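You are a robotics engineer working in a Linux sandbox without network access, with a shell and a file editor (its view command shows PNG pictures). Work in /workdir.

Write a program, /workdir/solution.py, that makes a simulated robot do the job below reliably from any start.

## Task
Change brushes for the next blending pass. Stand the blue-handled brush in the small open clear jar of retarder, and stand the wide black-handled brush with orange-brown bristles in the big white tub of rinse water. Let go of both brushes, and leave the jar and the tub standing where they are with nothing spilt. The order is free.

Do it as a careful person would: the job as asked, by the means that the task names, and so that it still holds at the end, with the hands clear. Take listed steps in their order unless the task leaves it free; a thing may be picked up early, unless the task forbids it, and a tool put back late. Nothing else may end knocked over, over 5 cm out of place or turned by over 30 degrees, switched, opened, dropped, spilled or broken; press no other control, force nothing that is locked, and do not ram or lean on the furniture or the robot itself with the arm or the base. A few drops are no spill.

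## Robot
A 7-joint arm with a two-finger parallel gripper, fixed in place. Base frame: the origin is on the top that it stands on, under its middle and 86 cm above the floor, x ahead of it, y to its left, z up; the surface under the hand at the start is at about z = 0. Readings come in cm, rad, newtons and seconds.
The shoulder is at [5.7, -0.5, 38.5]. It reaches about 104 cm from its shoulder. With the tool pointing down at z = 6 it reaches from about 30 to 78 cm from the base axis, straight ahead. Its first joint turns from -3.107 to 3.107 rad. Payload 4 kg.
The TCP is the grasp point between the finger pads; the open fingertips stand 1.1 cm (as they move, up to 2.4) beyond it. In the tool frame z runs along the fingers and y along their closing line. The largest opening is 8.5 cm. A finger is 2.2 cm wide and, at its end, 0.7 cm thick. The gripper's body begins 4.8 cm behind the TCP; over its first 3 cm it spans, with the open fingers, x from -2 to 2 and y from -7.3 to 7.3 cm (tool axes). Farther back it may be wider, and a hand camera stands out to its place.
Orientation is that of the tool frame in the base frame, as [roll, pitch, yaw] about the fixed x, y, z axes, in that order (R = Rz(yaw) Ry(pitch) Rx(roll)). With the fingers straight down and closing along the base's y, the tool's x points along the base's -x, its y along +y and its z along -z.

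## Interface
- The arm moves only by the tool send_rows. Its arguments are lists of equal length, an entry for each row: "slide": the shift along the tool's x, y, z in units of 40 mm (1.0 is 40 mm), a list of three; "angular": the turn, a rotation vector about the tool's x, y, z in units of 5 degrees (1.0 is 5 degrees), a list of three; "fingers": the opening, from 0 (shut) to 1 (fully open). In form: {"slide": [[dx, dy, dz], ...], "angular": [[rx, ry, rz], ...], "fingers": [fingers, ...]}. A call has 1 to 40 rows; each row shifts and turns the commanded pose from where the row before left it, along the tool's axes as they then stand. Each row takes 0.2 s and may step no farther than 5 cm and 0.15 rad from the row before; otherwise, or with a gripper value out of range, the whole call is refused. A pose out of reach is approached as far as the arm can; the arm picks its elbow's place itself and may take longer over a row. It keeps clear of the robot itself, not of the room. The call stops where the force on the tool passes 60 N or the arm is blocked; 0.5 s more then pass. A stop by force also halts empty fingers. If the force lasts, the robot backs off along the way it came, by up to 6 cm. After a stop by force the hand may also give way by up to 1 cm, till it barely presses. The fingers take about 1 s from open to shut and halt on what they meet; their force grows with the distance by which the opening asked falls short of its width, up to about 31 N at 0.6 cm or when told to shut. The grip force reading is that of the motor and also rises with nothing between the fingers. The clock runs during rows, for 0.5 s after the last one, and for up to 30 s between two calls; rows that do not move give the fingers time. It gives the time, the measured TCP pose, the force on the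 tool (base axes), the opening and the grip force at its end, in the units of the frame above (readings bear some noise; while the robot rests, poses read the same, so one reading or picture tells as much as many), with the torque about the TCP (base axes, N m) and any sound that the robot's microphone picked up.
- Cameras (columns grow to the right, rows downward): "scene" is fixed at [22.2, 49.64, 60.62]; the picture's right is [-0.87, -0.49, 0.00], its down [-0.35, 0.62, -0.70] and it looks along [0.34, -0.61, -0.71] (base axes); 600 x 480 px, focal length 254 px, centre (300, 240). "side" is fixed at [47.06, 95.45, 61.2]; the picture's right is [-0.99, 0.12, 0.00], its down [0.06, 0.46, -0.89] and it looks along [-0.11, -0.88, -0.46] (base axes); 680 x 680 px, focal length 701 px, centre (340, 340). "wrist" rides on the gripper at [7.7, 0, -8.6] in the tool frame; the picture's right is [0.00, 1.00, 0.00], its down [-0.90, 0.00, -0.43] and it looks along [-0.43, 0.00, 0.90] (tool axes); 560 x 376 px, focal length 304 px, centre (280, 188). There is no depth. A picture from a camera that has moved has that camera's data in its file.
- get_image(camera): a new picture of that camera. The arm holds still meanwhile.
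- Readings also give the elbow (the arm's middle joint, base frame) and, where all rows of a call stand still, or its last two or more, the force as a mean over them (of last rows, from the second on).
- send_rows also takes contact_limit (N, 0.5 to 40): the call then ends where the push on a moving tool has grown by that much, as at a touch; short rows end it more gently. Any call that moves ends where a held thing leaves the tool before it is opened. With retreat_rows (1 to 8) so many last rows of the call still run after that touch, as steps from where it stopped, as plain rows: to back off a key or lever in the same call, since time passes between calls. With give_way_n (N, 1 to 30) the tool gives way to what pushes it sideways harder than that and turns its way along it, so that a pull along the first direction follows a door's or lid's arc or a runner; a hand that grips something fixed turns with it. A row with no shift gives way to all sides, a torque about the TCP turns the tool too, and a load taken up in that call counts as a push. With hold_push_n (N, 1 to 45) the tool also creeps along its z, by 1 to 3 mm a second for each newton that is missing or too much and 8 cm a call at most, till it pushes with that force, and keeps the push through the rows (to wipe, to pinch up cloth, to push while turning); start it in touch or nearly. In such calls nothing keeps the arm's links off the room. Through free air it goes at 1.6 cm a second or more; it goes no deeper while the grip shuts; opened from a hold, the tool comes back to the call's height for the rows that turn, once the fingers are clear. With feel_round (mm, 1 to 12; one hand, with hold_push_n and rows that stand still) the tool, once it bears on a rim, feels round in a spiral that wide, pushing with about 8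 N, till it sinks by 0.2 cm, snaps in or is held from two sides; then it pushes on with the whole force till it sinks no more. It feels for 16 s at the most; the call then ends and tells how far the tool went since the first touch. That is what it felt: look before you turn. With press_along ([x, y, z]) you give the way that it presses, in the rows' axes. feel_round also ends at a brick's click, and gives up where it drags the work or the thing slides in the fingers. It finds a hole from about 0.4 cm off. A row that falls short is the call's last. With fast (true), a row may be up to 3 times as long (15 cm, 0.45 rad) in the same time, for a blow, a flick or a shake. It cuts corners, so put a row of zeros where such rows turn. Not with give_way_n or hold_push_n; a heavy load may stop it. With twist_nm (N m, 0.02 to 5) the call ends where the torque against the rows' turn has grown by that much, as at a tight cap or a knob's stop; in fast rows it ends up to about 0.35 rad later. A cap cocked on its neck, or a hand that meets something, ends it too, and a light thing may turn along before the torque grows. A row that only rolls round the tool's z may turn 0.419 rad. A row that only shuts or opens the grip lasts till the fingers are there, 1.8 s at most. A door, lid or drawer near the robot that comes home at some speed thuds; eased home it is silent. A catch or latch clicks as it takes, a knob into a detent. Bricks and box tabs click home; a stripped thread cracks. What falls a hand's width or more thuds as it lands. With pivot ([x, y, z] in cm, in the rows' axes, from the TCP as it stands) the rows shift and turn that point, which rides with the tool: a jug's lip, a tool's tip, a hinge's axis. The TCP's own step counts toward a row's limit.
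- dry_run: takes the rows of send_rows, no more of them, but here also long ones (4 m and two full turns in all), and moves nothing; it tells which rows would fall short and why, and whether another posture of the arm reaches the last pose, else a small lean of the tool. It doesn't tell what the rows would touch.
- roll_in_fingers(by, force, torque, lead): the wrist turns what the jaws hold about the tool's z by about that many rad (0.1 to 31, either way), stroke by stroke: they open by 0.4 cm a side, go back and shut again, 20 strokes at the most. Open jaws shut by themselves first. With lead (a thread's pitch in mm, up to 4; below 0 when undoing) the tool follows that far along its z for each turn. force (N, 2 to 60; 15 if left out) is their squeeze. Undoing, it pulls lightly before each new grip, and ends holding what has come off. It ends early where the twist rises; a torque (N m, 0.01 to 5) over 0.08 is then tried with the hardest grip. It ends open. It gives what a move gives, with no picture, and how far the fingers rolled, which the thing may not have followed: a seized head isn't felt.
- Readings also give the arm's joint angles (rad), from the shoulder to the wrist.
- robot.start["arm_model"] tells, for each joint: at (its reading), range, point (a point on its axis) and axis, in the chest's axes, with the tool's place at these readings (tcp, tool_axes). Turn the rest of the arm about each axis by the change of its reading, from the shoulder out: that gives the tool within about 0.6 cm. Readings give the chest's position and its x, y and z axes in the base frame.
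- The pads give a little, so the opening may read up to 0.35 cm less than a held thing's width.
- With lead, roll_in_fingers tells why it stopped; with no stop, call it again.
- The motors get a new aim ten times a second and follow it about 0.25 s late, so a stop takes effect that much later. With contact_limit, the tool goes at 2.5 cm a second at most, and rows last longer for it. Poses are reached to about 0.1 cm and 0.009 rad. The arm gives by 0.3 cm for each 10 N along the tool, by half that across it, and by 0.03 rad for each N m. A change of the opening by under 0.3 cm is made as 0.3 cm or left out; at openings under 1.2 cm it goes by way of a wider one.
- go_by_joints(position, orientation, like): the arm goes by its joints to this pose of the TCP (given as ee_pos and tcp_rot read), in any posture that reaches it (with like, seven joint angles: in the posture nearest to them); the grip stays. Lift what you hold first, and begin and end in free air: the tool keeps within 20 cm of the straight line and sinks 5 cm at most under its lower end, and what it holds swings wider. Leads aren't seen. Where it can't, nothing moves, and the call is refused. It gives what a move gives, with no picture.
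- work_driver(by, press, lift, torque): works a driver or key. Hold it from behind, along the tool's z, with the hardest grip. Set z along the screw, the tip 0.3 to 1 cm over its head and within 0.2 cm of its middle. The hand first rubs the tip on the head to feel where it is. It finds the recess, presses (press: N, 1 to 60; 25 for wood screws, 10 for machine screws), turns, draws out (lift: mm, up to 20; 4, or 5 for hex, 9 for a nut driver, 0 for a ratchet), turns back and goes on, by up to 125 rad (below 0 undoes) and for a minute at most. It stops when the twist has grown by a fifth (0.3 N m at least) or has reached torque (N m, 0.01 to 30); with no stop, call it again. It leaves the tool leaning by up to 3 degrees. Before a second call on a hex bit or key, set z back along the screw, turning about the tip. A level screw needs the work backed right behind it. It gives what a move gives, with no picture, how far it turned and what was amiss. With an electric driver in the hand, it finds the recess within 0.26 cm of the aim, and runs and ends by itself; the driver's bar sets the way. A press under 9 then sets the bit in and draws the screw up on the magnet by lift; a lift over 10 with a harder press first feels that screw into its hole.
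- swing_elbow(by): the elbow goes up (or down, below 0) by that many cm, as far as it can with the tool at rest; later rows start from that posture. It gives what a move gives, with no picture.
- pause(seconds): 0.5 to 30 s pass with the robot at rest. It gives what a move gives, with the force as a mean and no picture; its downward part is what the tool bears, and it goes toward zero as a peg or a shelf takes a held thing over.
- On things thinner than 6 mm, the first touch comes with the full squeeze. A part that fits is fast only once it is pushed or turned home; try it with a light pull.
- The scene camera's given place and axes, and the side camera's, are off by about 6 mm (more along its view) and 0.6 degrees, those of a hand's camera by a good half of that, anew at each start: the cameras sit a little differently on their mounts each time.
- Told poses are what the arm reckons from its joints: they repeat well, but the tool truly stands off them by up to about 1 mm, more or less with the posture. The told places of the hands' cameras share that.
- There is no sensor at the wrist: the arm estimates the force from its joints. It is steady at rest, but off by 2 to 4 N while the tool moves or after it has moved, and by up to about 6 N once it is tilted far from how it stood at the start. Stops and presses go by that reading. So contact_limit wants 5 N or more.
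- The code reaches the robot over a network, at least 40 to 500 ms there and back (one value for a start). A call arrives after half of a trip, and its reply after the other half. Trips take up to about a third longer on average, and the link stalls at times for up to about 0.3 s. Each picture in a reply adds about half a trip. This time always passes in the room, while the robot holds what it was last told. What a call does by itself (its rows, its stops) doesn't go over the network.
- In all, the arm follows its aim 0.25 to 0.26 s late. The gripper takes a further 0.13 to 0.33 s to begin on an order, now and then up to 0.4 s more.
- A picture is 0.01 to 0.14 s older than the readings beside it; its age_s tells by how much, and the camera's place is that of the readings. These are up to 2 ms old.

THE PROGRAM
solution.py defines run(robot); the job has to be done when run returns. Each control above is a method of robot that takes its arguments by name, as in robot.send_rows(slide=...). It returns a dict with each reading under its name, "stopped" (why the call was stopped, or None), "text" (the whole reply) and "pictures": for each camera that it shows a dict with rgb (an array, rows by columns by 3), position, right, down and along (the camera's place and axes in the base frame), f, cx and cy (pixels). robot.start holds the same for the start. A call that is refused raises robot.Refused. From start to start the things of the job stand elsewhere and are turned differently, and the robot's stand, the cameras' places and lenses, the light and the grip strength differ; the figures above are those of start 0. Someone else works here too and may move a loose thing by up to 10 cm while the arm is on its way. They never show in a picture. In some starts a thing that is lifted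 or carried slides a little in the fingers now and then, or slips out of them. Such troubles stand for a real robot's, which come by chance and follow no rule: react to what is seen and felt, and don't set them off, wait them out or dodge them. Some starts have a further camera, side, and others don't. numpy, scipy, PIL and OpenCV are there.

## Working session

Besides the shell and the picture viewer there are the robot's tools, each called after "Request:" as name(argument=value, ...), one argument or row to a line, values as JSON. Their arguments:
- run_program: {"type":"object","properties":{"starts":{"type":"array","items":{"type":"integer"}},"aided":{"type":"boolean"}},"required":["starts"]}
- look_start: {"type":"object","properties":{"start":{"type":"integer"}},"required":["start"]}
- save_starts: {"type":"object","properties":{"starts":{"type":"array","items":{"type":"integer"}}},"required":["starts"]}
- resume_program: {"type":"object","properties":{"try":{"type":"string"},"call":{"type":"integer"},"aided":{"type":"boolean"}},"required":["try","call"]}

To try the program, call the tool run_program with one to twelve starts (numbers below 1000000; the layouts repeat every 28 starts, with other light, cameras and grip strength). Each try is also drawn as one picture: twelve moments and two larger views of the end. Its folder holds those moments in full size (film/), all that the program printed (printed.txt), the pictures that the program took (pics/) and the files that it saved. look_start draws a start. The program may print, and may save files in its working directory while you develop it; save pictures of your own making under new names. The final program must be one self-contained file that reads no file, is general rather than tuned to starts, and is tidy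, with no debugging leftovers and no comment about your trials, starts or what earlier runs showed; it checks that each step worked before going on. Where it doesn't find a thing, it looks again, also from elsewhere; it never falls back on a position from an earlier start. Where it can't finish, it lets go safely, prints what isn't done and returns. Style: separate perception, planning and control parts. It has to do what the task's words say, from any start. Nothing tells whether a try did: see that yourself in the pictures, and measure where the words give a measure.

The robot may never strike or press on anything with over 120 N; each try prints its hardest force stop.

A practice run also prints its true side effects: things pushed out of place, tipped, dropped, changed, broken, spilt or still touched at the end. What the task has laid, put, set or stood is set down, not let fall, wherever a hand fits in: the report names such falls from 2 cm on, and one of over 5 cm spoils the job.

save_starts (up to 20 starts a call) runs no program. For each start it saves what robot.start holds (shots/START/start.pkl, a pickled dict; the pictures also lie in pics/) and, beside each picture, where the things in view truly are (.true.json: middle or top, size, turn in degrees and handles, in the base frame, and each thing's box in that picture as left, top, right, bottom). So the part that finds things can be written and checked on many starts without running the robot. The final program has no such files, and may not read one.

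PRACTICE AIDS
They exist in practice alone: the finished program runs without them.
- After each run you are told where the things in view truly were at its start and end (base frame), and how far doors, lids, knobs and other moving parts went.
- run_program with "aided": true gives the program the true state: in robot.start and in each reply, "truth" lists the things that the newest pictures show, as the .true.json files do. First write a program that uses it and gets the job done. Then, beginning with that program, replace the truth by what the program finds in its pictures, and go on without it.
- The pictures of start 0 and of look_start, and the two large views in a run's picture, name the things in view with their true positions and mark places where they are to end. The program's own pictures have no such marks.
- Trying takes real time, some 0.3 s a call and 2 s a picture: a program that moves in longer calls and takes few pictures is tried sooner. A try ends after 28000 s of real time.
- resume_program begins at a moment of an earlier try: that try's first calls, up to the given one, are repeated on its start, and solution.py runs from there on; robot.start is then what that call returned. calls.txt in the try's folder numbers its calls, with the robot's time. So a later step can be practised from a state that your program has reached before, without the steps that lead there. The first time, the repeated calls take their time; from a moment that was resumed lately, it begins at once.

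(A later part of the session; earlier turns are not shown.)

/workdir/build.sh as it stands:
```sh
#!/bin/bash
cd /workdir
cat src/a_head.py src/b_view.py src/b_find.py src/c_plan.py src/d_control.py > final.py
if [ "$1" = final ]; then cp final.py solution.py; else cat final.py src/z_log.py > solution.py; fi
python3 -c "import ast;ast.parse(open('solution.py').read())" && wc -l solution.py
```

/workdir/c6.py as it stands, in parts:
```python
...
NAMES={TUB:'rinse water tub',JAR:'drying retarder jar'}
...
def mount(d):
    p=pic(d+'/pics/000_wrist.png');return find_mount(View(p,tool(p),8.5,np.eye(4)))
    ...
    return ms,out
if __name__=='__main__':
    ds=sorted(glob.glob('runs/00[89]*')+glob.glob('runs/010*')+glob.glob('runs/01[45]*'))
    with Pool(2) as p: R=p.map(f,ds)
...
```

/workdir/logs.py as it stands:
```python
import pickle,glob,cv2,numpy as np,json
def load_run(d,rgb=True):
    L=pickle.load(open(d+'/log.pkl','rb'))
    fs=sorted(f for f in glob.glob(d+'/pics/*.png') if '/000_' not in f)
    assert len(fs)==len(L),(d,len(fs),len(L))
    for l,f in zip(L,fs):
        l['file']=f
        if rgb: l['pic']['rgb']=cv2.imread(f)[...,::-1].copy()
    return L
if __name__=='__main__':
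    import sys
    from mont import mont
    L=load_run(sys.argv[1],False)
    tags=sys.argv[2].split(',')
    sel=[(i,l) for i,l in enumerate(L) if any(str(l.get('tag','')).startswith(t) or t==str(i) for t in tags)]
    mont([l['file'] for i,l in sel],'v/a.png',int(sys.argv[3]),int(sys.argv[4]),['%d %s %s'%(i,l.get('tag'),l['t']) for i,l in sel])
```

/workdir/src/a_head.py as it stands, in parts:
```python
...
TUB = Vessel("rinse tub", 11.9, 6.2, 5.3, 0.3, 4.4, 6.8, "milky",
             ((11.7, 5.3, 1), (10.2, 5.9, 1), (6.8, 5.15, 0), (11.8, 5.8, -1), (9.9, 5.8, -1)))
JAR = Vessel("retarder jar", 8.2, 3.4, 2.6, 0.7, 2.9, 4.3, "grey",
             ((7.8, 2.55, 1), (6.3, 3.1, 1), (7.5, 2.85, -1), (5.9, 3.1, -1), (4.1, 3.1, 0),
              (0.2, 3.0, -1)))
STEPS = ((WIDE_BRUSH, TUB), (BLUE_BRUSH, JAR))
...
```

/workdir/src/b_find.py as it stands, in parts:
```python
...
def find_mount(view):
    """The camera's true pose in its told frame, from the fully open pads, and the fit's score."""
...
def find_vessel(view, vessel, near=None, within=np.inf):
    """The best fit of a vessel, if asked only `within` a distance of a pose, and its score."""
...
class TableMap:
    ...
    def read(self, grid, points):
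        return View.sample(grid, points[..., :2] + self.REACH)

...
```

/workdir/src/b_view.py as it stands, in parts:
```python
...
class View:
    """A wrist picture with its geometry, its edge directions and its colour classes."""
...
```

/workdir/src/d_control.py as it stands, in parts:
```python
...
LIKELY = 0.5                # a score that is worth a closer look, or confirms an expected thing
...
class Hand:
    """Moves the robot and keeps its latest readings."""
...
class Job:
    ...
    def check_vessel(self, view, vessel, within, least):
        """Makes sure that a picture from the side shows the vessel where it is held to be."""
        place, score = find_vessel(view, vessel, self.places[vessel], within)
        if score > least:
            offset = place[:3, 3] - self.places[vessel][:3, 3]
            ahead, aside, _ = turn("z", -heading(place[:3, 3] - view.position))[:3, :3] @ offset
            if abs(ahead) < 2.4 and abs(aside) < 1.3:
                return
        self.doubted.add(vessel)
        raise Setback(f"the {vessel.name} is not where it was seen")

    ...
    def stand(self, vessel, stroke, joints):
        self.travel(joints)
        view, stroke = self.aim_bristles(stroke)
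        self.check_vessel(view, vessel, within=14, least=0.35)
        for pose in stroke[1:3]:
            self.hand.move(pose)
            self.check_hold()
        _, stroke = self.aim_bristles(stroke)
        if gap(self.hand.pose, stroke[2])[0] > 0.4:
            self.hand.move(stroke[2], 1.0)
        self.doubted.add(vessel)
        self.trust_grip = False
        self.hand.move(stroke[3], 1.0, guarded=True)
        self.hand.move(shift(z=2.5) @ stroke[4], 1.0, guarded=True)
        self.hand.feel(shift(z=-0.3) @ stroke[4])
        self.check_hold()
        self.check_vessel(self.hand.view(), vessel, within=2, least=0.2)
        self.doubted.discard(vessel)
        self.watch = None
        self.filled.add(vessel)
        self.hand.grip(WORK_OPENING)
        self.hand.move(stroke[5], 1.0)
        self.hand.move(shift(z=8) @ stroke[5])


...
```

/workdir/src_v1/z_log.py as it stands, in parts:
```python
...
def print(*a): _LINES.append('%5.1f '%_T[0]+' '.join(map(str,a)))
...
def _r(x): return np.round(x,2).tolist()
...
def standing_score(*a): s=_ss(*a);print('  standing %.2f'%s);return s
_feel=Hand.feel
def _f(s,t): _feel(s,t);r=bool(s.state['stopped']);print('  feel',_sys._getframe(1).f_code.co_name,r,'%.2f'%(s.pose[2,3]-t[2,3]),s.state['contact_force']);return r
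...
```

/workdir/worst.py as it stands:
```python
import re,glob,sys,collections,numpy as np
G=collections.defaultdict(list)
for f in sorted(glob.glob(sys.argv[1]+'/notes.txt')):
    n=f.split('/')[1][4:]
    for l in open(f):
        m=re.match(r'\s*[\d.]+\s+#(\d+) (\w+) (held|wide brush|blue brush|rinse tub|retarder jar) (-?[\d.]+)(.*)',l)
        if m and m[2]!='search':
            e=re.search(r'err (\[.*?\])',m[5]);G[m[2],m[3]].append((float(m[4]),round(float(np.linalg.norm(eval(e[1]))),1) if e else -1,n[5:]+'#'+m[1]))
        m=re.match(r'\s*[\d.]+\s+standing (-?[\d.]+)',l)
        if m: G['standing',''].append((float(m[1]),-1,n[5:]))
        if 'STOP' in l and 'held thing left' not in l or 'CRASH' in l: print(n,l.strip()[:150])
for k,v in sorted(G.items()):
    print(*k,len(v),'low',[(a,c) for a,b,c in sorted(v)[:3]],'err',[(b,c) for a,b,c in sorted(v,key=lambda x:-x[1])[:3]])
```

```bash
cd /workdir && cat > c13.py <<'EOF'
from c6 import *
from dataclasses import replace
J3=replace(JAR,rings=((8.2,2.8,0),(6.7,2.9,0),(5.1,3.3,-1),(0.3,3.3,-1)))
T2=replace(TUB,rings=((11.85,5.7,0),(10.5,5.35,1),(6.8,5.1,0),(10.1,6.15,-1)))
def g(d):
    M,ms=mount(d);out=[];L=load_run(d);A=L[-1]['all']
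    for i,l in enumerate(L):
        tag=l.get('tag')
        if tag not in('search','inspect'): continue
        v=View(l['pic'],l['tool'],l['opening'],M)
        for k,th,n in (('JAR',JAR,NAMES[JAR]),('J3',J3,NAMES[JAR]),('TUB',TUB,NAMES[TUB]),('T2',T2,NAMES[TUB])):
            P,s=find_vessel(v,th)
            if P is None: continue
            e=np.linalg.norm(P[:2,3]-A[n]['centre'][:2]);dist=np.linalg.norm(v.position-P[:3,3])
            out.append((k,tag,round(s,2),e,round(dist),P[:2,3].round().tolist(),d[5:],i))
    return out
if __name__=='__main__':
    ds=sorted(glob.glob('runs/00[89]*')+glob.glob('runs/010*')+glob.glob('runs/01[45]*'))
    with Pool(2) as p: R=[o for r in p.map(g,ds) for o in r]
    for k in('JAR','J3','TUB','T2'):
        for tag in('search','inspect'):
            X=sorted([o for o in R if o[:2]==(k,tag) and o[3]>3],key=lambda o:-o[2]);print(k,tag,len(X),'>0.5:',sum(o[2]>.5 for o in X),[(o[2],*o[4:]) for o in X[:4]])
        best=[max([o[2] for o in R if o[:2]==(k,'search') and o[3]<3 and o[6]==d[5:]],default=0) for d in ds];print('   best true in sweep',np.sort(best)[:6])
EOF
export OMP_NUM_THREADS=1 OPENBLAS_NUM_THREADS=1; time python3 c13.py
```

```text
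JAR search 155 >0.5: 36 [(np.float64(0.72), 56, [50.0, -40.0], '014_start120', 4), (np.float64(0.71), 56, [50.0, -40.0], '015_start120', 4), (np.float64(0.7), 57, [49.0, -41.0], '015_start127', 4), (np.float64(0.68), 56, [50.0, -40.0], '009_start21', 4)]
JAR inspect 98 >0.5: 4 [(np.float64(0.57), 38, [58.0, -34.0], '015_start125', 7), (np.float64(0.57), 35, [60.0, -33.0], '015_start125', 8), (np.float64(0.56), 42, [50.0, 18.0], '014_start113', 10), (np.float64(0.56), 42, [48.0, 21.0], '014_start123', 14)]
   best true in sweep [0.56 0.86 0.88 0.91 0.91 0.92]
J3 search 156 >0.5: 35 [(np.float64(0.71), 56, [50.0, -40.0], '014_start120', 4), (np.float64(0.7), 56, [50.0, -40.0], '015_start120', 4), (np.float64(0.69), 56, [50.0, -40.0], '010_start112', 4), (np.float64(0.67), 57, [50.0, -40.0], '009_start26', 4)]
J3 inspect 99 >0.5: 8 [(np.float64(0.57), 35, [60.0, -33.0], '015_start125', 8), (np.float64(0.56), 38, [58.0, -34.0], '015_start125', 7), (np.float64(0.54), 38, [63.0, -27.0], '014_start117', 5), (np.float64(0.53), 38, [59.0, -32.0], '014_start114', 5)]
   best true in sweep [0.72 0.91 1.04 1.07 1.08 1.08]
TUB search 171 >0.5: 0 [(np.float64(0.47), 58, [47.0, 4.0], '014_start113', 2), (np.float64(0.46), 58, [44.0, 7.0], '009_start18', 2), (np.float64(0.45), 58, [44.0, 7.0], '010_start102', 2), (np.float64(0.45), 57, [46.0, 3.0], '010_start112', 2)]
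TUB inspect 132 >0.5: 0 [(np.float64(0.42), 44, [45.0, 5.0], '014_start113', 10), (np.float64(0.4), 43, [37.0, 30.0], '010_start106', 17), (np.float64(0.4), 46, [61.0, 65.0], '014_start123', 42), (np.float64(0.39), 53, [62.0, 46.0], '015_start129', 22)]
   best true in sweep [0.94 0.95 0.96 0.96 0.96 0.96]
T2 search 171 >0.5: 0 [(np.float64(0.46), 58, [47.0, 4.0], '014_start113', 2), (np.float64(0.44), 57, [46.0, 3.0], '010_start112', 2), (np.float64(0.41), 56, [44.0, 41.0], '010_start111', 7), (np.float64(0.4), 56, [44.0, 41.0], '009_start27', 0)]
T2 inspect 132 >0.5: 0 [(np.float64(0.39), 50, [42.0, -3.0], '014_start123', 14), (np.float64(0.37), 42, [37.0, 30.0], '010_start106', 29), (np.float64(0.37), 42, [81.0, 46.0], '014_start124', 6), (np.float64(0.37), 42, [28.0, 15.0], '015_start128', 10)]
   best true in sweep [0.93 1.03 1.03 1.05 1.06 1.06]
real	3m7.296s
user	5m15.593s
sys	0m23.354s
```

```bash
cd /workdir && python3 - <<'EOF'
p='src/a_head.py'; s=open(p).read()
s=s.replace('''((11.7, 5.3, 1), (10.2, 5.9, 1), (6.8, 5.15, 0), (11.8, 5.8, -1), (9.9, 5.8, -1)))''','''((11.85, 5.7, 0), (10.5, 5.35, 1), (10.1, 6.15, -1), (6.8, 5.1, 0)))''')
s=s.replace('''((7.8, 2.55, 1), (6.3, 3.1, 1), (7.5, 2.85, -1), (5.9, 3.1, -1), (4.1, 3.1, 0),
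              (0.2, 3.0, -1)))''','''((8.2, 2.8, 0), (6.7, 2.9, 0), (5.1, 3.3, -1), (0.3, 3.3, -1)))''')
open(p,'w').write(s)
p='src/d_control.py'; s=open(p).read()
s=s.replace("abs(ahead) < 2.4 and abs(aside) < 1.3","abs(ahead) < 2.0 and abs(aside) < 1.2")
s=s.replace("within=14, least=0.35","within=14, least=LIKELY").replace("within=2, least=0.2)","within=2, least=0.3)")
open(p,'w').write(s)
p='src/z_log.py'; s=open(p).read()
s=s.replace("_feel=Hand.feel","_fm=find_mount\ndef find_mount(v): M,s=_fm(v);print('  mount %.2f'%s,_r(M[:3,3]));return M,s\n_feel=Hand.feel")
open(p,'w').write(s)
EOF
./build.sh; grep -n "rings\|^JAR\|^TUB" -A1 src/a_head.py
```

```text
1567 solution.py
113:    rings: tuple            # round edges: (height, radius, -1 near half, 1 far half or 0 all)
114-
--
125:TUB = Vessel("rinse tub", 11.9, 6.2, 5.3, 0.3, 4.4, 6.8, "milky",
126-             ((11.85, 5.7, 0), (10.5, 5.35, 1), (10.1, 6.15, -1), (6.8, 5.1, 0)))
127:JAR = Vessel("retarder jar", 8.2, 3.4, 2.6, 0.7, 2.9, 4.3, "grey",
128-             ((8.2, 2.8, 0), (6.7, 2.9, 0), (5.1, 3.3, -1), (0.3, 3.3, -1)))
```

Request:
run_program(
  starts=[209,203,120,130,131,132,133,134],
  aided=true,
)

```text
start 209: the program ran to its end; ended at 159 s after 82 calls; force stops 0; side effects: none; picture: runs/017_start209/film.png
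truly, at the start (base frame, cm): blue flat brush middle [40.8, 46.3, 0.6], turned 2.0 degrees; drying retarder jar middle [72.5, 72.1, 4.1], turned 69.0 degrees; wide flat brush middle [28.0, 21.9, 0.6], turned 75.0 degrees; rinse water tub middle [72.4, -13.1, 5.9], turned -78.0 degrees; wide flat brush bristles middle [31.0, 32.9, 0.6], turned to 0.6 degrees (shut 0.0, open 55.0)
truly, at the end (base frame, cm): blue flat brush middle [70.1, 69.5, 11.0], turned 49.0 degrees; drying retarder jar middle [72.5, 72.0, 4.1], turned 69.0 degrees; wide flat brush middle [75.9, -15.4, 11.6], turned 147.0 degrees; rinse water tub middle [72.3, -13.1, 5.9], turned -78.0 degrees; blue flat brush bristles middle [73.6, 73.5, 1.9], turned to -0.8 degrees (shut 0.0, open 55.0)
truly, parts that move: wide flat brush bristles turns from 0 (shut) to 55 (open) degrees: 0.6 at the start, -22.7 to 0.6 on the way, 0.1 at the end; mist bottle button slides from 0 (shut) to 6 (open) mm: -0 at the start, -0 to -0 on the way, -0 at the end; glasses left arm turns from 0 (shut) to 77 (open) degrees: -0 at the start, -0 to -0 on the way, -0 at the end; glasses right arm turns from 0 (shut) to 87 (open) degrees: 0 at the start, 0 to 0 on the way, 0 at the end; blue flat brush bristles turns from 0 (shut) to 55 (open) degrees: 0.4 at the start, -2.6 to 0.9 on the way, -0.8 at the end
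 38.4 Setback: the wide brush is not where it was seen.
 98.1 The wide brush stands in the rinse tub.
158.8 The blue brush stands in the retarder jar.

start 203: the program ran to its end; ended at 230 s after 98 calls; force stops 0; side effects: none; picture: runs/017_start203/film.png
truly, at the start (base frame, cm): blue flat brush middle [53.0, 39.9, 0.6], turned -70.0 degrees; drying retarder jar middle [78.1, 59.6, 4.1], turned -125.0 degrees; wide flat brush middle [23.5, 10.6, 0.6], turned 58.0 degrees; rinse water tub middle [72.0, -18.4, 5.9], turned 150.0 degrees; mist bottle button middle [72.3, -0.4, 9.7], slid to -0.0 (shut 0.0, open 0.6); mist bottle pump head middle [72.3, -0.4, 4.7], turned 115.0 degrees; cobalt blue tube cap middle [42.7, -3.3, 2.0], turned -117.0 degrees; cobalt blue paint tube middle [46.0, 2.3, 1.1], turned -117.0 degrees; mist bottle middle [72.3, -0.4, 3.7], turned 115.0 degrees; striped study canvas middle [41.7, -18.4, 0.9], turned -129.0 degrees; primary yellow paint tube middle [33.8, -8.3, 1.1], turned -123.0 degrees
truly, at the end (base frame, cm): blue flat brush middle [80.1, 62.3, 10.9], turned -126.0 degrees; drying retarder jar middle [78.1, 59.6, 4.1], turned -125.0 degrees; wide flat brush middle [74.6, -21.7, 11.6], turned 128.0 degrees; rinse water tub middle [72.0, -18.4, 5.9], turned 150.0 degrees; blue flat brush bristles middle [77.0, 58.1, 1.8], turned to 0.7 degrees (shut 0.0, open 55.0)
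truly, parts that move: mist bottle button slides from 0 (shut) to 6 (open) mm: -0 at the start, -0 to -0 on the way, -0 at the end; glasses left arm turns from 0 (shut) to 77 (open) degrees: -0 at the start, -0 to -0 on the way, -0 at the end; glasses right arm turns from 0 (shut) to 87 (open) degrees: 0 at the start, 0 to 0 on the way, 0 at the end; blue flat brush bristles turns from 0 (shut) to 55 (open) degrees: 0.4 at the start, -3 to 0.7 on the way, 0.7 at the end; wide flat brush bristles turns from 0 (shut) to 55 (open) degrees: 0.6 at the start, -18.7 to 0.6 on the way, -0.1 at the end
 57.9 Setback: the wide brush is not where it was seen.
167.0 The wide brush stands in the rinse tub.
228.7 The blue brush stands in the retarder jar.

start 120: the program ran to its end; ended at 241 s after 138 calls; force stops 0; side effects: none; picture: runs/017_start120/film.png
truly, at the start (base frame, cm): blue flat brush middle [49.4, 47.0, 0.6], turned -165.0 degrees; drying retarder jar middle [68.0, 57.3, 4.1], turned -9.0 degrees; wide flat brush middle [39.5, 13.4, 0.6], turned 53.0 degrees; rinse water tub middle [75.9, -16.7, 5.9], turned -78.0 degrees; blue flat brush bristles middle [39.3, 44.3, 0.4], turned to 0.4 degrees (shut 0.0, open 55.0)
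truly, at the end (base frame, cm): blue flat brush middle [71.2, 58.5, 10.9], turned -159.0 degrees; drying retarder jar middle [68.0, 57.3, 4.1], turned -9.0 degrees; wide flat brush middle [78.3, -20.2, 11.6], turned 124.0 degrees; rinse water tub middle [75.9, -16.7, 5.9], turned -78.0 degrees; blue flat brush bristles middle [66.3, 56.6, 1.8], turned to 0.8 degrees (shut 0.0, open 55.0)
truly, parts that move: blue flat brush bristles turns from 0 (shut) to 55 (open) degrees: 0.4 at the start, -15.7 to 0.8 on the way, 0.8 at the end; mist bottle button slides from 0 (shut) to 6 (open) mm: -0 at the start, -0 to -0 on the way, -0 at the end; glasses left arm turns from 0 (shut) to 77 (open) degrees: -0 at the start, -0 to -0 on the way, -0 at the end; glasses right arm turns from 0 (shut) to 87 (open) degrees: 0 at the start, 0 to 0 on the way, 0 at the end; wide flat brush bristles turns from 0 (shut) to 55 (open) degrees: 0.6 at the start, -17.9 to 0.6 on the way, 0.1 at the end
 43.8 Setback: the fingers did not shut on the handle.
 65.3 The wide brush slipped out.
 93.8 The wide brush slipped out.
149.2 The wide brush stands in the rinse tub.
240.8 The blue brush stands in the retarder jar.

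start 130: the program ran to its end; ended at 173 s after 103 calls; force stops 0; side effects: none; picture: runs/017_start130/film.png
truly, at the start (base frame, cm): blue flat brush middle [27.2, 34.5, 0.6], turned -38.0 degrees; drying retarder jar middle [40.9, 47.6, 4.1], turned -166.0 degrees; wide flat brush middle [36.9, 12.9, 0.6], turned 38.0 degrees; rinse water tub middle [67.2, -12.9, 5.9], turned -61.0 degrees; blue flat brush bristles middle [35.5, 28.0, 0.4], turned to 0.4 degrees (shut 0.0, open 55.0)
truly, at the end (base frame, cm): blue flat brush middle [40.2, 50.9, 10.9], turned -77.0 degrees; drying retarder jar middle [40.9, 47.6, 4.1], turned -166.0 degrees; wide flat brush middle [70.3, -15.9, 11.6], turned 134.0 degrees; rinse water tub middle [67.3, -12.9, 5.9], turned -61.0 degrees; blue flat brush bristles middle [41.4, 45.8, 1.8], turned to 0.7 degrees (shut 0.0, open 55.0)
truly, parts that move: blue flat brush bristles turns from 0 (shut) to 55 (open) degrees: 0.4 at the start, -17.9 to 0.7 on the way, 0.7 at the end; mist bottle button slides from 0 (shut) to 6 (open) mm: -0 at the start, -0 to -0 on the way, -0 at the end; glasses left arm turns from 0 (shut) to 77 (open) degrees: -0 at the start, -0 to -0 on the way, -0 at the end; glasses right arm turns from 0 (shut) to 87 (open) degrees: 0 at the start, 0 to 0 on the way, 0 at the end; wide flat brush bristles turns from 0 (shut) to 55 (open) degrees: 0.6 at the start, -18.4 to 0.6 on the way, 0.1 at the end
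 39.3 Setback: the wide brush is not where it was seen.
120.6 The wide brush stands in the rinse tub.
173.1 The blue brush stands in the retarder jar.

start 131: the program ran to its end; ended at 147 s after 75 calls; force stops 0; side effects: none; picture: runs/017_start131/film.png
truly, at the start (base frame, cm): blue flat brush middle [54.3, -0.9, 0.6], turned -58.0 degrees; drying retarder jar middle [87.0, -14.0, 4.1], turned -56.0 degrees; wide flat brush middle [37.5, -7.4, 0.6], turned -116.0 degrees; rinse water tub middle [32.2, -68.5, 5.9], turned 179.0 degrees; blue flat brush bristles middle [59.8, -9.8, 0.4], turned to 0.4 degrees (shut 0.0, open 55.0)
truly, at the end (base frame, cm): blue flat brush middle [90.4, -14.1, 10.9], turned 178.0 degrees; drying retarder jar middle [87.0, -14.0, 4.1], turned -56.0 degrees; wide flat brush middle [31.8, -72.8, 11.6], turned 83.0 degrees; rinse water tub middle [32.1, -68.5, 5.9], turned 179.0 degrees; blue flat brush bristles middle [85.1, -13.9, 1.8], turned to 0.7 degrees (shut 0.0, open 55.0)
truly, parts that move: blue flat brush bristles turns from 0 (shut) to 55 (open) degrees: 0.4 at the start, -0.7 to 0.7 on the way, 0.7 at the end; mist bottle button slides from 0 (shut) to 6 (open) mm: -0 at the start, -0 to -0 on the way, -0 at the end; glasses left arm turns from 0 (shut) to 77 (open) degrees: -0 at the start, -0 to -0 on the way, -0 at the end; glasses right arm turns from 0 (shut) to 87 (open) degrees: 0 at the start, 0 to 0 on the way, 0 at the end; wide flat brush bristles turns from 0 (shut) to 55 (open) degrees: 0.6 at the start, -14.1 to 0.6 on the way, -0.1 at the end
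 91.7 The wide brush stands in the rinse tub.
146.6 The blue brush stands in the retarder jar.

start 132: the program ran to its end; ended at 164 s after 78 calls; force stops 0; side effects: none; picture: runs/017_start132/film.png
truly, at the start (base frame, cm): blue flat brush middle [42.3, 37.3, 0.6], turned 13.0 degrees; drying retarder jar middle [48.9, 52.2, 4.1], turned -9.0 degrees; wide flat brush middle [24.5, 16.7, 0.6], turned 49.0 degrees; rinse water tub middle [73.0, -19.4, 5.9], turned -99.0 degrees; wide flat brush bristles middle [31.9, 25.4, 0.6], turned to 0.6 degrees (shut 0.0, open 55.0); blue flat brush bristles middle [52.6, 39.6, 0.4], turned to 0.4 degrees (shut 0.0, open 55.0); cobalt blue paint tube middle [46.0, 2.3, 1.1], turned -117.0 degrees; clear plastic wrapper middle [69.4, 20.3, 1.1], its own corners [[76.5, 28.5, 0.0], [59.1, 23.7, 0.3], [62.4, 12.0, 0.0], [79.5, 16.6, 0.0]], 87% lying open; mist bottle button middle [72.3, -0.4, 9.7], slid to -0.0 (shut 0.0, open 0.6); cobalt blue tube cap middle [42.7, -3.3, 2.0], turned -117.0 degrees; mist bottle pump head middle [72.3, -0.4, 4.7], turned 115.0 degrees
truly, at the end (base frame, cm): blue flat brush middle [49.7, 55.5, 10.9], turned -103.0 degrees; drying retarder jar middle [48.9, 52.2, 4.1], turned -9.0 degrees; wide flat brush middle [76.0, -22.3, 11.6], turned 137.0 degrees; rinse water tub middle [73.0, -19.4, 5.9], turned -99.0 degrees; blue flat brush bristles middle [48.5, 50.4, 1.8], turned to 0.8 degrees (shut 0.0, open 55.0)
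truly, parts that move: wide flat brush bristles turns from 0 (shut) to 55 (open) degrees: 0.6 at the start, -22.8 to 0.6 on the way, 0 at the end; blue flat brush bristles turns from 0 (shut) to 55 (open) degrees: 0.4 at the start, -12.6 to 0.8 on the way, 0.8 at the end; mist bottle button slides from 0 (shut) to 6 (open) mm: -0 at the start, -0 to -0 on the way, -0 at the end; glasses left arm turns from 0 (shut) to 77 (open) degrees: -0 at the start, -0 to -0 on the way, -0 at the end; glasses right arm turns from 0 (shut) to 87 (open) degrees: 0 at the start, 0 to 0 on the way, 0 at the end
 44.0 Setback: the wide brush is not where it was seen.
108.0 The wide brush stands in the rinse tub.
163.3 The blue brush stands in the retarder jar.

start 133: the program ran to its end; ended at 187 s after 104 calls; force stops 0; side effects: none; picture: runs/017_start133/film.png
truly, at the start (base frame, cm): blue flat brush middle [48.3, 44.0, 0.6], turned 127.0 degrees; drying retarder jar middle [53.8, 58.8, 4.1], turned 29.0 degrees; wide flat brush middle [27.8, 11.6, 0.6], turned 65.0 degrees; rinse water tub middle [75.2, -19.4, 5.9], turned -163.0 degrees; striped study canvas middle [41.7, -18.4, 0.9], turned -129.0 degrees; cobalt blue tube cap middle [42.7, -3.3, 2.0], turned -117.0 degrees; mist bottle button middle [72.3, -0.4, 9.7], slid to -0.0 (shut 0.0, open 0.6); cobalt blue paint tube middle [46.0, 2.3, 1.1], turned -117.0 degrees; primary yellow paint tube middle [33.8, -8.3, 1.1], turned -123.0 degrees; primary yellow tube cap middle [29.9, -13.4, 2.0], turned -123.0 degrees; mist bottle pump head middle [72.3, -0.4, 4.7], turned 115.0 degrees
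truly, at the end (base frame, cm): blue flat brush middle [57.0, 59.9, 10.9], turned -160.0 degrees; drying retarder jar middle [53.8, 58.8, 4.1], turned 29.0 degrees; wide flat brush middle [77.8, -22.8, 11.6], turned 127.0 degrees; rinse water tub middle [75.2, -19.4, 5.9], turned -163.0 degrees; blue flat brush bristles middle [52.1, 58.1, 1.8], turned to 0.8 degrees (shut 0.0, open 55.0)
truly, parts that move: mist bottle button slides from 0 (shut) to 6 (open) mm: -0 at the start, -0 to -0 on the way, -0 at the end; glasses left arm turns from 0 (shut) to 77 (open) degrees: -0 at the start, -0 to -0 on the way, -0 at the end; glasses right arm turns from 0 (shut) to 87 (open) degrees: 0 at the start, 0 to 0 on the way, 0 at the end; blue flat brush bristles turns from 0 (shut) to 55 (open) degrees: 0.4 at the start, -10.2 to 0.8 on the way, 0.8 at the end; wide flat brush bristles turns from 0 (shut) to 55 (open) degrees: 0.6 at the start, -26.6 to 0.6 on the way, 0 at the end
 59.2 The wide brush slipped out.
141.7 The wide brush stands in the rinse tub.
186.7 The blue brush stands in the retarder jar.

start 134: the program ran to its end; ended at 165 s after 89 calls; force stops 0; side effects: none; picture: runs/017_start134/film.png
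truly, at the start (base frame, cm): blue flat brush middle [27.3, 28.5, 0.6], turned 74.0 degrees; drying retarder jar middle [58.1, 54.2, 4.1], turned -37.0 degrees; wide flat brush middle [40.8, 40.3, 0.6], turned -49.0 degrees; rinse water tub middle [68.3, -12.7, 5.9], turned -145.0 degrees; mist bottle button middle [68.7, 3.1, 9.7], slid to -0.0 (shut 0.0, open 0.6); cobalt blue paint tube middle [42.5, 5.8, 1.1], turned -117.0 degrees; cobalt blue tube cap middle [39.2, 0.3, 2.0], turned -117.0 degrees; mist bottle pump head middle [68.7, 3.1, 4.7], turned 115.0 degrees; wide flat brush bristles middle [48.3, 31.7, 0.6], turned to 0.6 degrees (shut 0.0, open 55.0); clear plastic wrapper middle [65.9, 23.8, 1.1], its own corners [[72.9, 32.0, 0.0], [55.6, 27.2, 0.3], [58.9, 15.5, 0.0], [76.0, 20.1, 0.0]], 87% lying open; black canvas label middle [67.2, 14.1, 0.1], its own corners [[74.5, 19.5, 0.8], [58.1, 14.8, 0.0], [59.9, 8.7, 0.0], [76.2, 13.3, 0.9]], 100% lying open; mist bottle middle [68.7, 3.1, 3.7], turned 115.0 degrees; primary yellow paint tube middle [30.3, -4.8, 1.1], turned -123.0 degrees
truly, at the end (base frame, cm): blue flat brush middle [61.0, 55.9, 10.9], turned -150.0 degrees; drying retarder jar middle [58.1, 54.2, 4.1], turned -37.0 degrees; wide flat brush middle [70.7, -9.2, 11.6], turned -124.0 degrees; rinse water tub middle [68.3, -12.7, 5.9], turned -145.0 degrees; blue flat brush bristles middle [56.5, 53.2, 1.8], turned to 0.7 degrees (shut 0.0, open 55.0); clear plastic wrapper middle [65.9, 23.8, 1.1], its own corners [[72.9, 32.0, 0.0], [55.6, 27.2, 0.3], [58.9, 15.5, 0.0], [76.0, 20.1, 0.0]], 87% lying open
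truly, parts that move: mist bottle button slides from 0 (shut) to 6 (open) mm: -0 at the start, -0 to -0 on the way, -0 at the end; wide flat brush bristles turns from 0 (shut) to 55 (open) degrees: 0.6 at the start, -15.1 to 0.6 on the way, 0 at the end; glasses left arm turns from 0 (shut) to 77 (open) degrees: -0 at the start, -0 to -0 on the way, -0 at the end; glasses right arm turns from 0 (shut) to 87 (open) degrees: 0 at the start, 0 to 0 on the way, 0 at the end; blue flat brush bristles turns from 0 (shut) to 55 (open) degrees: 0.4 at the start, -1.3 to 0.7 on the way, 0.7 at the end
 83.0 The wide brush stands in the rinse tub.
164.3 The blue brush stands in the retarder jar.
```

```bash
cd /workdir && python3 worst.py 'runs/017*'; grep -h "mount" runs/017*/notes.txt; for s in 209 203 130 132 120; do echo == $s; grep -B7 "Setback" runs/017_start$s/notes.txt | cut -c1-150; done; grep -h "aim_at_brush" runs/017*/notes.txt | grep -v ", 0.6\] err"; grep -h "lay_down held" runs/017*/notes.txt | wc -l
```

```text
aim_at_brush blue brush 20 low [(0.9, '134#16'), (0.95, '120#28'), (0.97, '131#18')] err [(0.3, '132#19'), (0.3, '134#15'), (0.2, '130#23')]
aim_at_brush wide brush 39 low [(0.62, '203#12'), (0.64, '130#10'), (0.69, '209#9')] err [(4.1, '130#9'), (1.9, '132#9'), (0.4, '131#10')]
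aim_bristles held 32 low [(0.89, '209#22'), (0.9, '131#20'), (0.93, '131#14')] err [(0.5, '120#23'), (0.5, '120#24'), (0.5, '131#13')]
aim_bristles retarder jar 8 low [(0.85, '203#25'), (0.91, '209#21'), (1.01, '130#26')] err [(0.3, '203#25'), (0.2, '134#22'), (0.2, '209#21')]
aim_bristles rinse tub 8 low [(0.94, '134#11'), (1.0, '209#14'), (1.12, '130#19')] err [(0.4, '131#13'), (0.3, '132#14'), (0.3, '209#14')]
inspect retarder jar 8 low [(1.1, '209#7'), (1.15, '120#7'), (1.17, '134#7')] err [(0.3, '134#7'), (0.2, '130#7'), (0.2, '131#6')]
inspect rinse tub 8 low [(1.26, '134#6'), (1.27, '130#6'), (1.29, '209#6')] err [(0.2, '120#6'), (0.2, '130#6'), (0.2, '132#6')]
inspect wide brush 8 low [(0.89, '132#10'), (0.92, '120#10'), (0.93, '203#10')] err [(0.3, '132#10'), (0.3, '203#10'), (0.2, '120#10')]
lay_down held 6 low [(0.56, '133#15'), (0.58, '120#18'), (0.81, '120#30')] err [(0.4, '120#18'), (0.4, '130#15'), (0.4, '134#18')]
pick held 24 low [(0.52, '203#13'), (0.55, '120#29'), (0.66, '120#13')] err [(0.6, '134#10'), (0.5, '120#22'), (0.4, '130#18')]
seen_standing retarder jar 8 low [(0.89, '134#25'), (0.9, '120#37'), (0.91, '131#23')] err [(0.6, '134#25'), (0.3, '132#24'), (0.3, '133#29')]
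seen_standing rinse tub 8 low [(0.96, '132#17'), (0.97, '120#26'), (0.97, '134#14')] err [(0.5, '132#17'), (0.3, '203#21'), (0.2, '120#26')]
stand retarder jar 8 low [(0.65, '203#27'), (0.82, '130#28'), (0.85, '120#36')] err [(0.3, '203#27'), (0.2, '120#36'), (0.2, '131#22')]
stand rinse tub 8 low [(0.5, '130#21'), (0.56, '134#13'), (0.56, '209#16')] err [(0.2, '131#15'), (0.1, '120#25'), (0.1, '130#21')]
standing  16 low [(0.7, '120'), (0.7, '120'), (0.7, '130')] err [(-1, '120'), (-1, '120'), (-1, '130')]
  0.0   mount 0.91 [-0.1, 0.39, 0.99]
  0.0   mount 0.94 [-0.37, 0.29, 0.55]
  0.0   mount 0.98 [-0.12, -0.16, -0.14]
  0.0   mount 0.96 [-0.18, -0.1, -0.65]
  0.0   mount 0.91 [0.26, -0.45, -0.52]
  0.0   mount 0.94 [-0.15, -0.44, -0.24]
  0.0   mount 0.97 [-0.08, -0.03, 0.5]
  0.0   mount 0.97 [0.11, -0.62, -0.31]
== 209
 15.3   #4 search rinse tub 1.13 [72.36, -13.11, 0.0] err [-0.04, -0.01, 0.0] 0.0
 18.7   #5 search retarder jar 0.57 [49.12, -39.61, 0.0] err [-23.38, -111.71, 0.0] 0.0
 22.7   #6 inspect rinse tub 1.29 [72.35, -13.17, 0.0] err [-0.05, -0.07, 0.0] 0.0
 27.7   #7 inspect retarder jar 1.10 [72.59, 72.06, 0.0] err [0.09, -0.04, 0.0] 0.0
 31.0   #8 aim_at_brush wide brush 1.05 [28.0, 21.83, 0.6] err [-0.07, -0.02, 0.0] -0.7
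 33.8    TRUTH moved wide flat brush [28.0, 21.9, 0.6] [34.4, 23.5, 0.6] 75.0 94.0
 33.8   #9 aim_at_brush wide brush 0.69 [34.54, 23.42, 0.6] err [-0.09, -0.13, 0.0] 0.1
 38.4 Setback: the wide brush is not where it was seen.
== 203
 33.7   #5 search retarder jar 0.58 [49.73, -39.99, 0.0] err [-28.37, -99.59, 0.0] 0.0
 38.3   #6 inspect rinse tub 1.33 [71.93, -18.38, 0.0] err [-0.07, 0.02, 0.0] 0.0
 42.6   #7 inspect retarder jar 1.19 [77.9, 59.5, 0.0] err [-0.2, -0.1, 0.0] 0.0
 48.5   #8 aim_at_brush wide brush 1.06 [23.56, 10.33, 0.6] err [-0.2, -0.19, 0.0] 0.5
 51.9    TRUTH moved wide flat brush [23.5, 10.6, 0.6] [19.1, 6.9, 0.6] 58.0 54.0
 51.9    TRUTH moved wide flat brush [19.1, 6.9, 0.6] [17.7, 5.8, 0.6] 54.0 53.0
 51.9   #9 aim_at_brush wide brush 0.99 [17.74, 5.51, 0.6] err [-0.21, -0.2, 0.0] 0.6
 57.9 Setback: the wide brush is not where it was seen.
== 130
 25.8   #7 inspect retarder jar 1.20 [41.1, 47.54, 0.0] err [0.2, -0.06, 0.0] 0.0
 30.9   #8 aim_at_brush wide brush 1.01 [37.06, 12.88, 0.6] err [0.12, -0.11, 0.0] 0.3
 33.5    TRUTH moved wide flat brush [36.9, 12.9, 0.6] [36.4, 14.4, 0.6] 38.0 32.0
 33.5    TRUTH moved wide flat brush [36.4, 14.4, 0.6] [35.7, 17.3, 0.6] 32.0 26.0
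 33.5   #9 aim_at_brush wide brush 0.83 [36.88, 13.36, 0.6] err [-0.67, -4.06, 0.0] 10.4
 34.9    TRUTH moved wide flat brush [35.7, 17.3, 0.6] [34.9, 21.0, 0.6] 26.0 15.0
 34.9   #10 aim_at_brush wide brush 0.64 [34.96, 21.05, 0.6] err [0.07, 0.03, 0.0] 0.4
 39.3 Setback: the wide brush is not where it was seen.
== 132
 25.9   #6 inspect rinse tub 1.33 [73.16, -19.35, 0.0] err [0.16, 0.05, 0.0] 0.0
 30.6   #7 inspect retarder jar 1.18 [48.99, 52.3, 0.0] err [0.09, 0.1, 0.0] 0.0
 35.5   #8 aim_at_brush wide brush 1.15 [24.68, 16.58, 0.6] err [0.03, -0.22, 0.0] 0.2
 38.6    TRUTH moved wide flat brush [24.5, 16.7, 0.6] [21.5, 21.1, 0.6] 49.0 32.0
 38.6    TRUTH moved wide flat brush [21.5, 21.1, 0.6] [19.4, 26.0, 0.6] 32.0 -1.0
 38.6   #9 aim_at_brush wide brush 0.76 [20.03, 24.22, 0.6] err [0.67, -1.77, 0.0] 11.9
 40.8    TRUTH moved wide flat brush [19.4, 26.0, 0.6] [18.4, 29.1, 0.6] -1.0 -17.0
 44.0 Setback: the wide brush is not where it was seen.
== 120
 16.7   #5 search retarder jar 0.68 [49.65, -40.22, 0.0] err [-18.35, -97.52, 0.0] 0.0
 20.8   #6 inspect rinse tub 1.34 [75.91, -16.54, 0.0] err [0.01, 0.16, 0.0] 0.0
 24.7   #7 inspect retarder jar 1.15 [67.97, 57.38, 0.0] err [-0.03, 0.08, 0.0] 0.0
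 27.4   #8 aim_at_brush wide brush 0.92 [39.48, 13.49, 0.6] err [0.06, 0.07, 0.0] -0.2
 30.6   #9 aim_at_brush wide brush 0.81 [39.5, 13.47, 0.6] err [0.05, 0.04, 0.0] -0.3
 33.1    TRUTH moved wide flat brush [39.5, 13.4, 0.6] [31.3, 16.1, 0.6] 53.0 26.0
 35.1   feel pick True 0.37 [-0.5, -1.7, 2.0]
 43.8 Setback: the fingers did not shut on the handle.
6
```

```bash
cd /workdir && ./build.sh final && awk 'length>100' solution.py; diff solution_v1.py solution.py; md5sum solution.py
```

```text
1491 solution.py
126c126
<              ((11.7, 5.3, 1), (10.2, 5.9, 1), (6.8, 5.15, 0), (11.8, 5.8, -1), (9.9, 5.8, -1)))
---
>              ((11.85, 5.7, 0), (10.5, 5.35, 1), (10.1, 6.15, -1), (6.8, 5.1, 0)))
128,129c128
<              ((7.8, 2.55, 1), (6.3, 3.1, 1), (7.5, 2.85, -1), (5.9, 3.1, -1), (4.1, 3.1, 0),
<               (0.2, 3.0, -1)))
---
>              ((8.2, 2.8, 0), (6.7, 2.9, 0), (5.1, 3.3, -1), (0.3, 3.3, -1)))
137a137,142
> # Edges that the wrist camera sees of a fully open finger pad: (one end, other end, weight).
> PAD_EDGES = (((1.1, 4.43, -2.5), (1.1, 4.43, 0.68), 12), ((1.1, 4.93, -2.5), (1.1, 4.93, 0.68), 12),
>              ((1.1, 4.4, 0.78), (1.1, 4.83, 0.78), 4), ((1.1, 4.53, -2.59), (1.1, 4.83, -2.59), 3),
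>              ((0.69, 4.53, -2.59), (0.69, 4.83, -2.59), 4),
>              ((-1.06, 4.27, -2.4), (-1.06, 4.27, 0.44), 6),
>              ((-0.6, 4.24, 1.04), (0.6, 4.24, 1.04), 4))
168c173,174
<     def __init__(self, picture, tool, opening):
---
>     def __init__(self, picture, tool, opening, mount):
>         told = np.array([picture["right"], picture["down"], picture["along"]])
170,171c176,177
<         self.position = np.array(picture["position"])
<         self.axes = np.array([picture["right"], picture["down"], picture["along"]])
---
>         self.position = picture["position"] + mount[:3, 3] @ told
>         self.axes = mount[:3, :3].T @ told
308a315,340
> # ---- the camera ----
> 
> def find_mount(view):
>     """The camera's true pose in its told frame, from the fully open pads, and the fit's score."""
>     lines = [np.linspace(*edge) * (1, side, 1) for edge in PAD_EDGES for side in (-1, 1)]
>     points = np.vstack(lines)
>     ahead = np.vstack([line + 0.05 * (line[-1] - line[0]) for line in lines])
>     view.seen.fill(1)               # the fingers are otherwise left out of a picture
> 
>     def mounts(rows):
>         poses = shift(*rows[:, :3].T)
>         poses[:, :3, :3] = Rotation.from_rotvec(rows[:, 3:]).as_matrix()
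>         return poses
> 
>     def score(rows):
>         poses = view.tool @ CAMERA @ invert(CAMERA @ mounts(rows))
>         match, _ = view.edge_match(apply(poses, points), apply(poses, ahead))
>         doubt = np.square(rows / np.repeat([0.35, 0.006], 3)).sum(axis=1)
>         return match.mean(axis=1) - 0.002 * doubt
> 
>     across = np.arange(-1.2, 1.21, 0.08)
>     rows = np.column_stack(combinations(across, across, np.arange(-1.8, 1.81, 0.15), [0], [0], [0]))
>     best, fit = climb(score, rows[score(rows).argmax()], (0.05, 0.05, 0.1, 0.003, 0.003, 0.005))
>     return mounts(best[None])[0], fit
> 
> 
404c436
<         self.pictured = placed(best[None])[0]       # bears the camera's mounting error
---
>         self.pictured = placed(best[None])[0]       # bears what is left of the camera's error
1039a1072
>         self.mount = np.eye(4)      # the wrist camera's true pose in its told frame
1109c1142,1150
<         return View(picture, self.pose, self.opening)
---
>         return View(picture, self.pose, self.opening, self.mount)
> 
>     def calibrate(self):
>         """Measures how the wrist camera sits on the hand; an unclear fit leaves it as told."""
>         if self.opening < FULL_OPENING - 0.1:
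>             self.grip(FULL_OPENING)
>         mount, score = find_mount(self.view())
>         if score > SURE:
>             self.mount = mount
1134a1176
>         self.hand.calibrate()
1407c1449
<             if abs(ahead) < 2.4 and abs(aside) < 1.3:
---
>             if abs(ahead) < 2.0 and abs(aside) < 1.2:
1426c1468
<         self.check_vessel(view, vessel, within=14, least=0.35)
---
>         self.check_vessel(view, vessel, within=14, least=LIKELY)
1439c1481
<         self.check_vessel(self.hand.view(), vessel, within=2, least=0.2)
---
>         self.check_vessel(self.hand.view(), vessel, within=2, least=0.3)
cb2303de27df77bbee19c6d913bb1fac  solution.py
```

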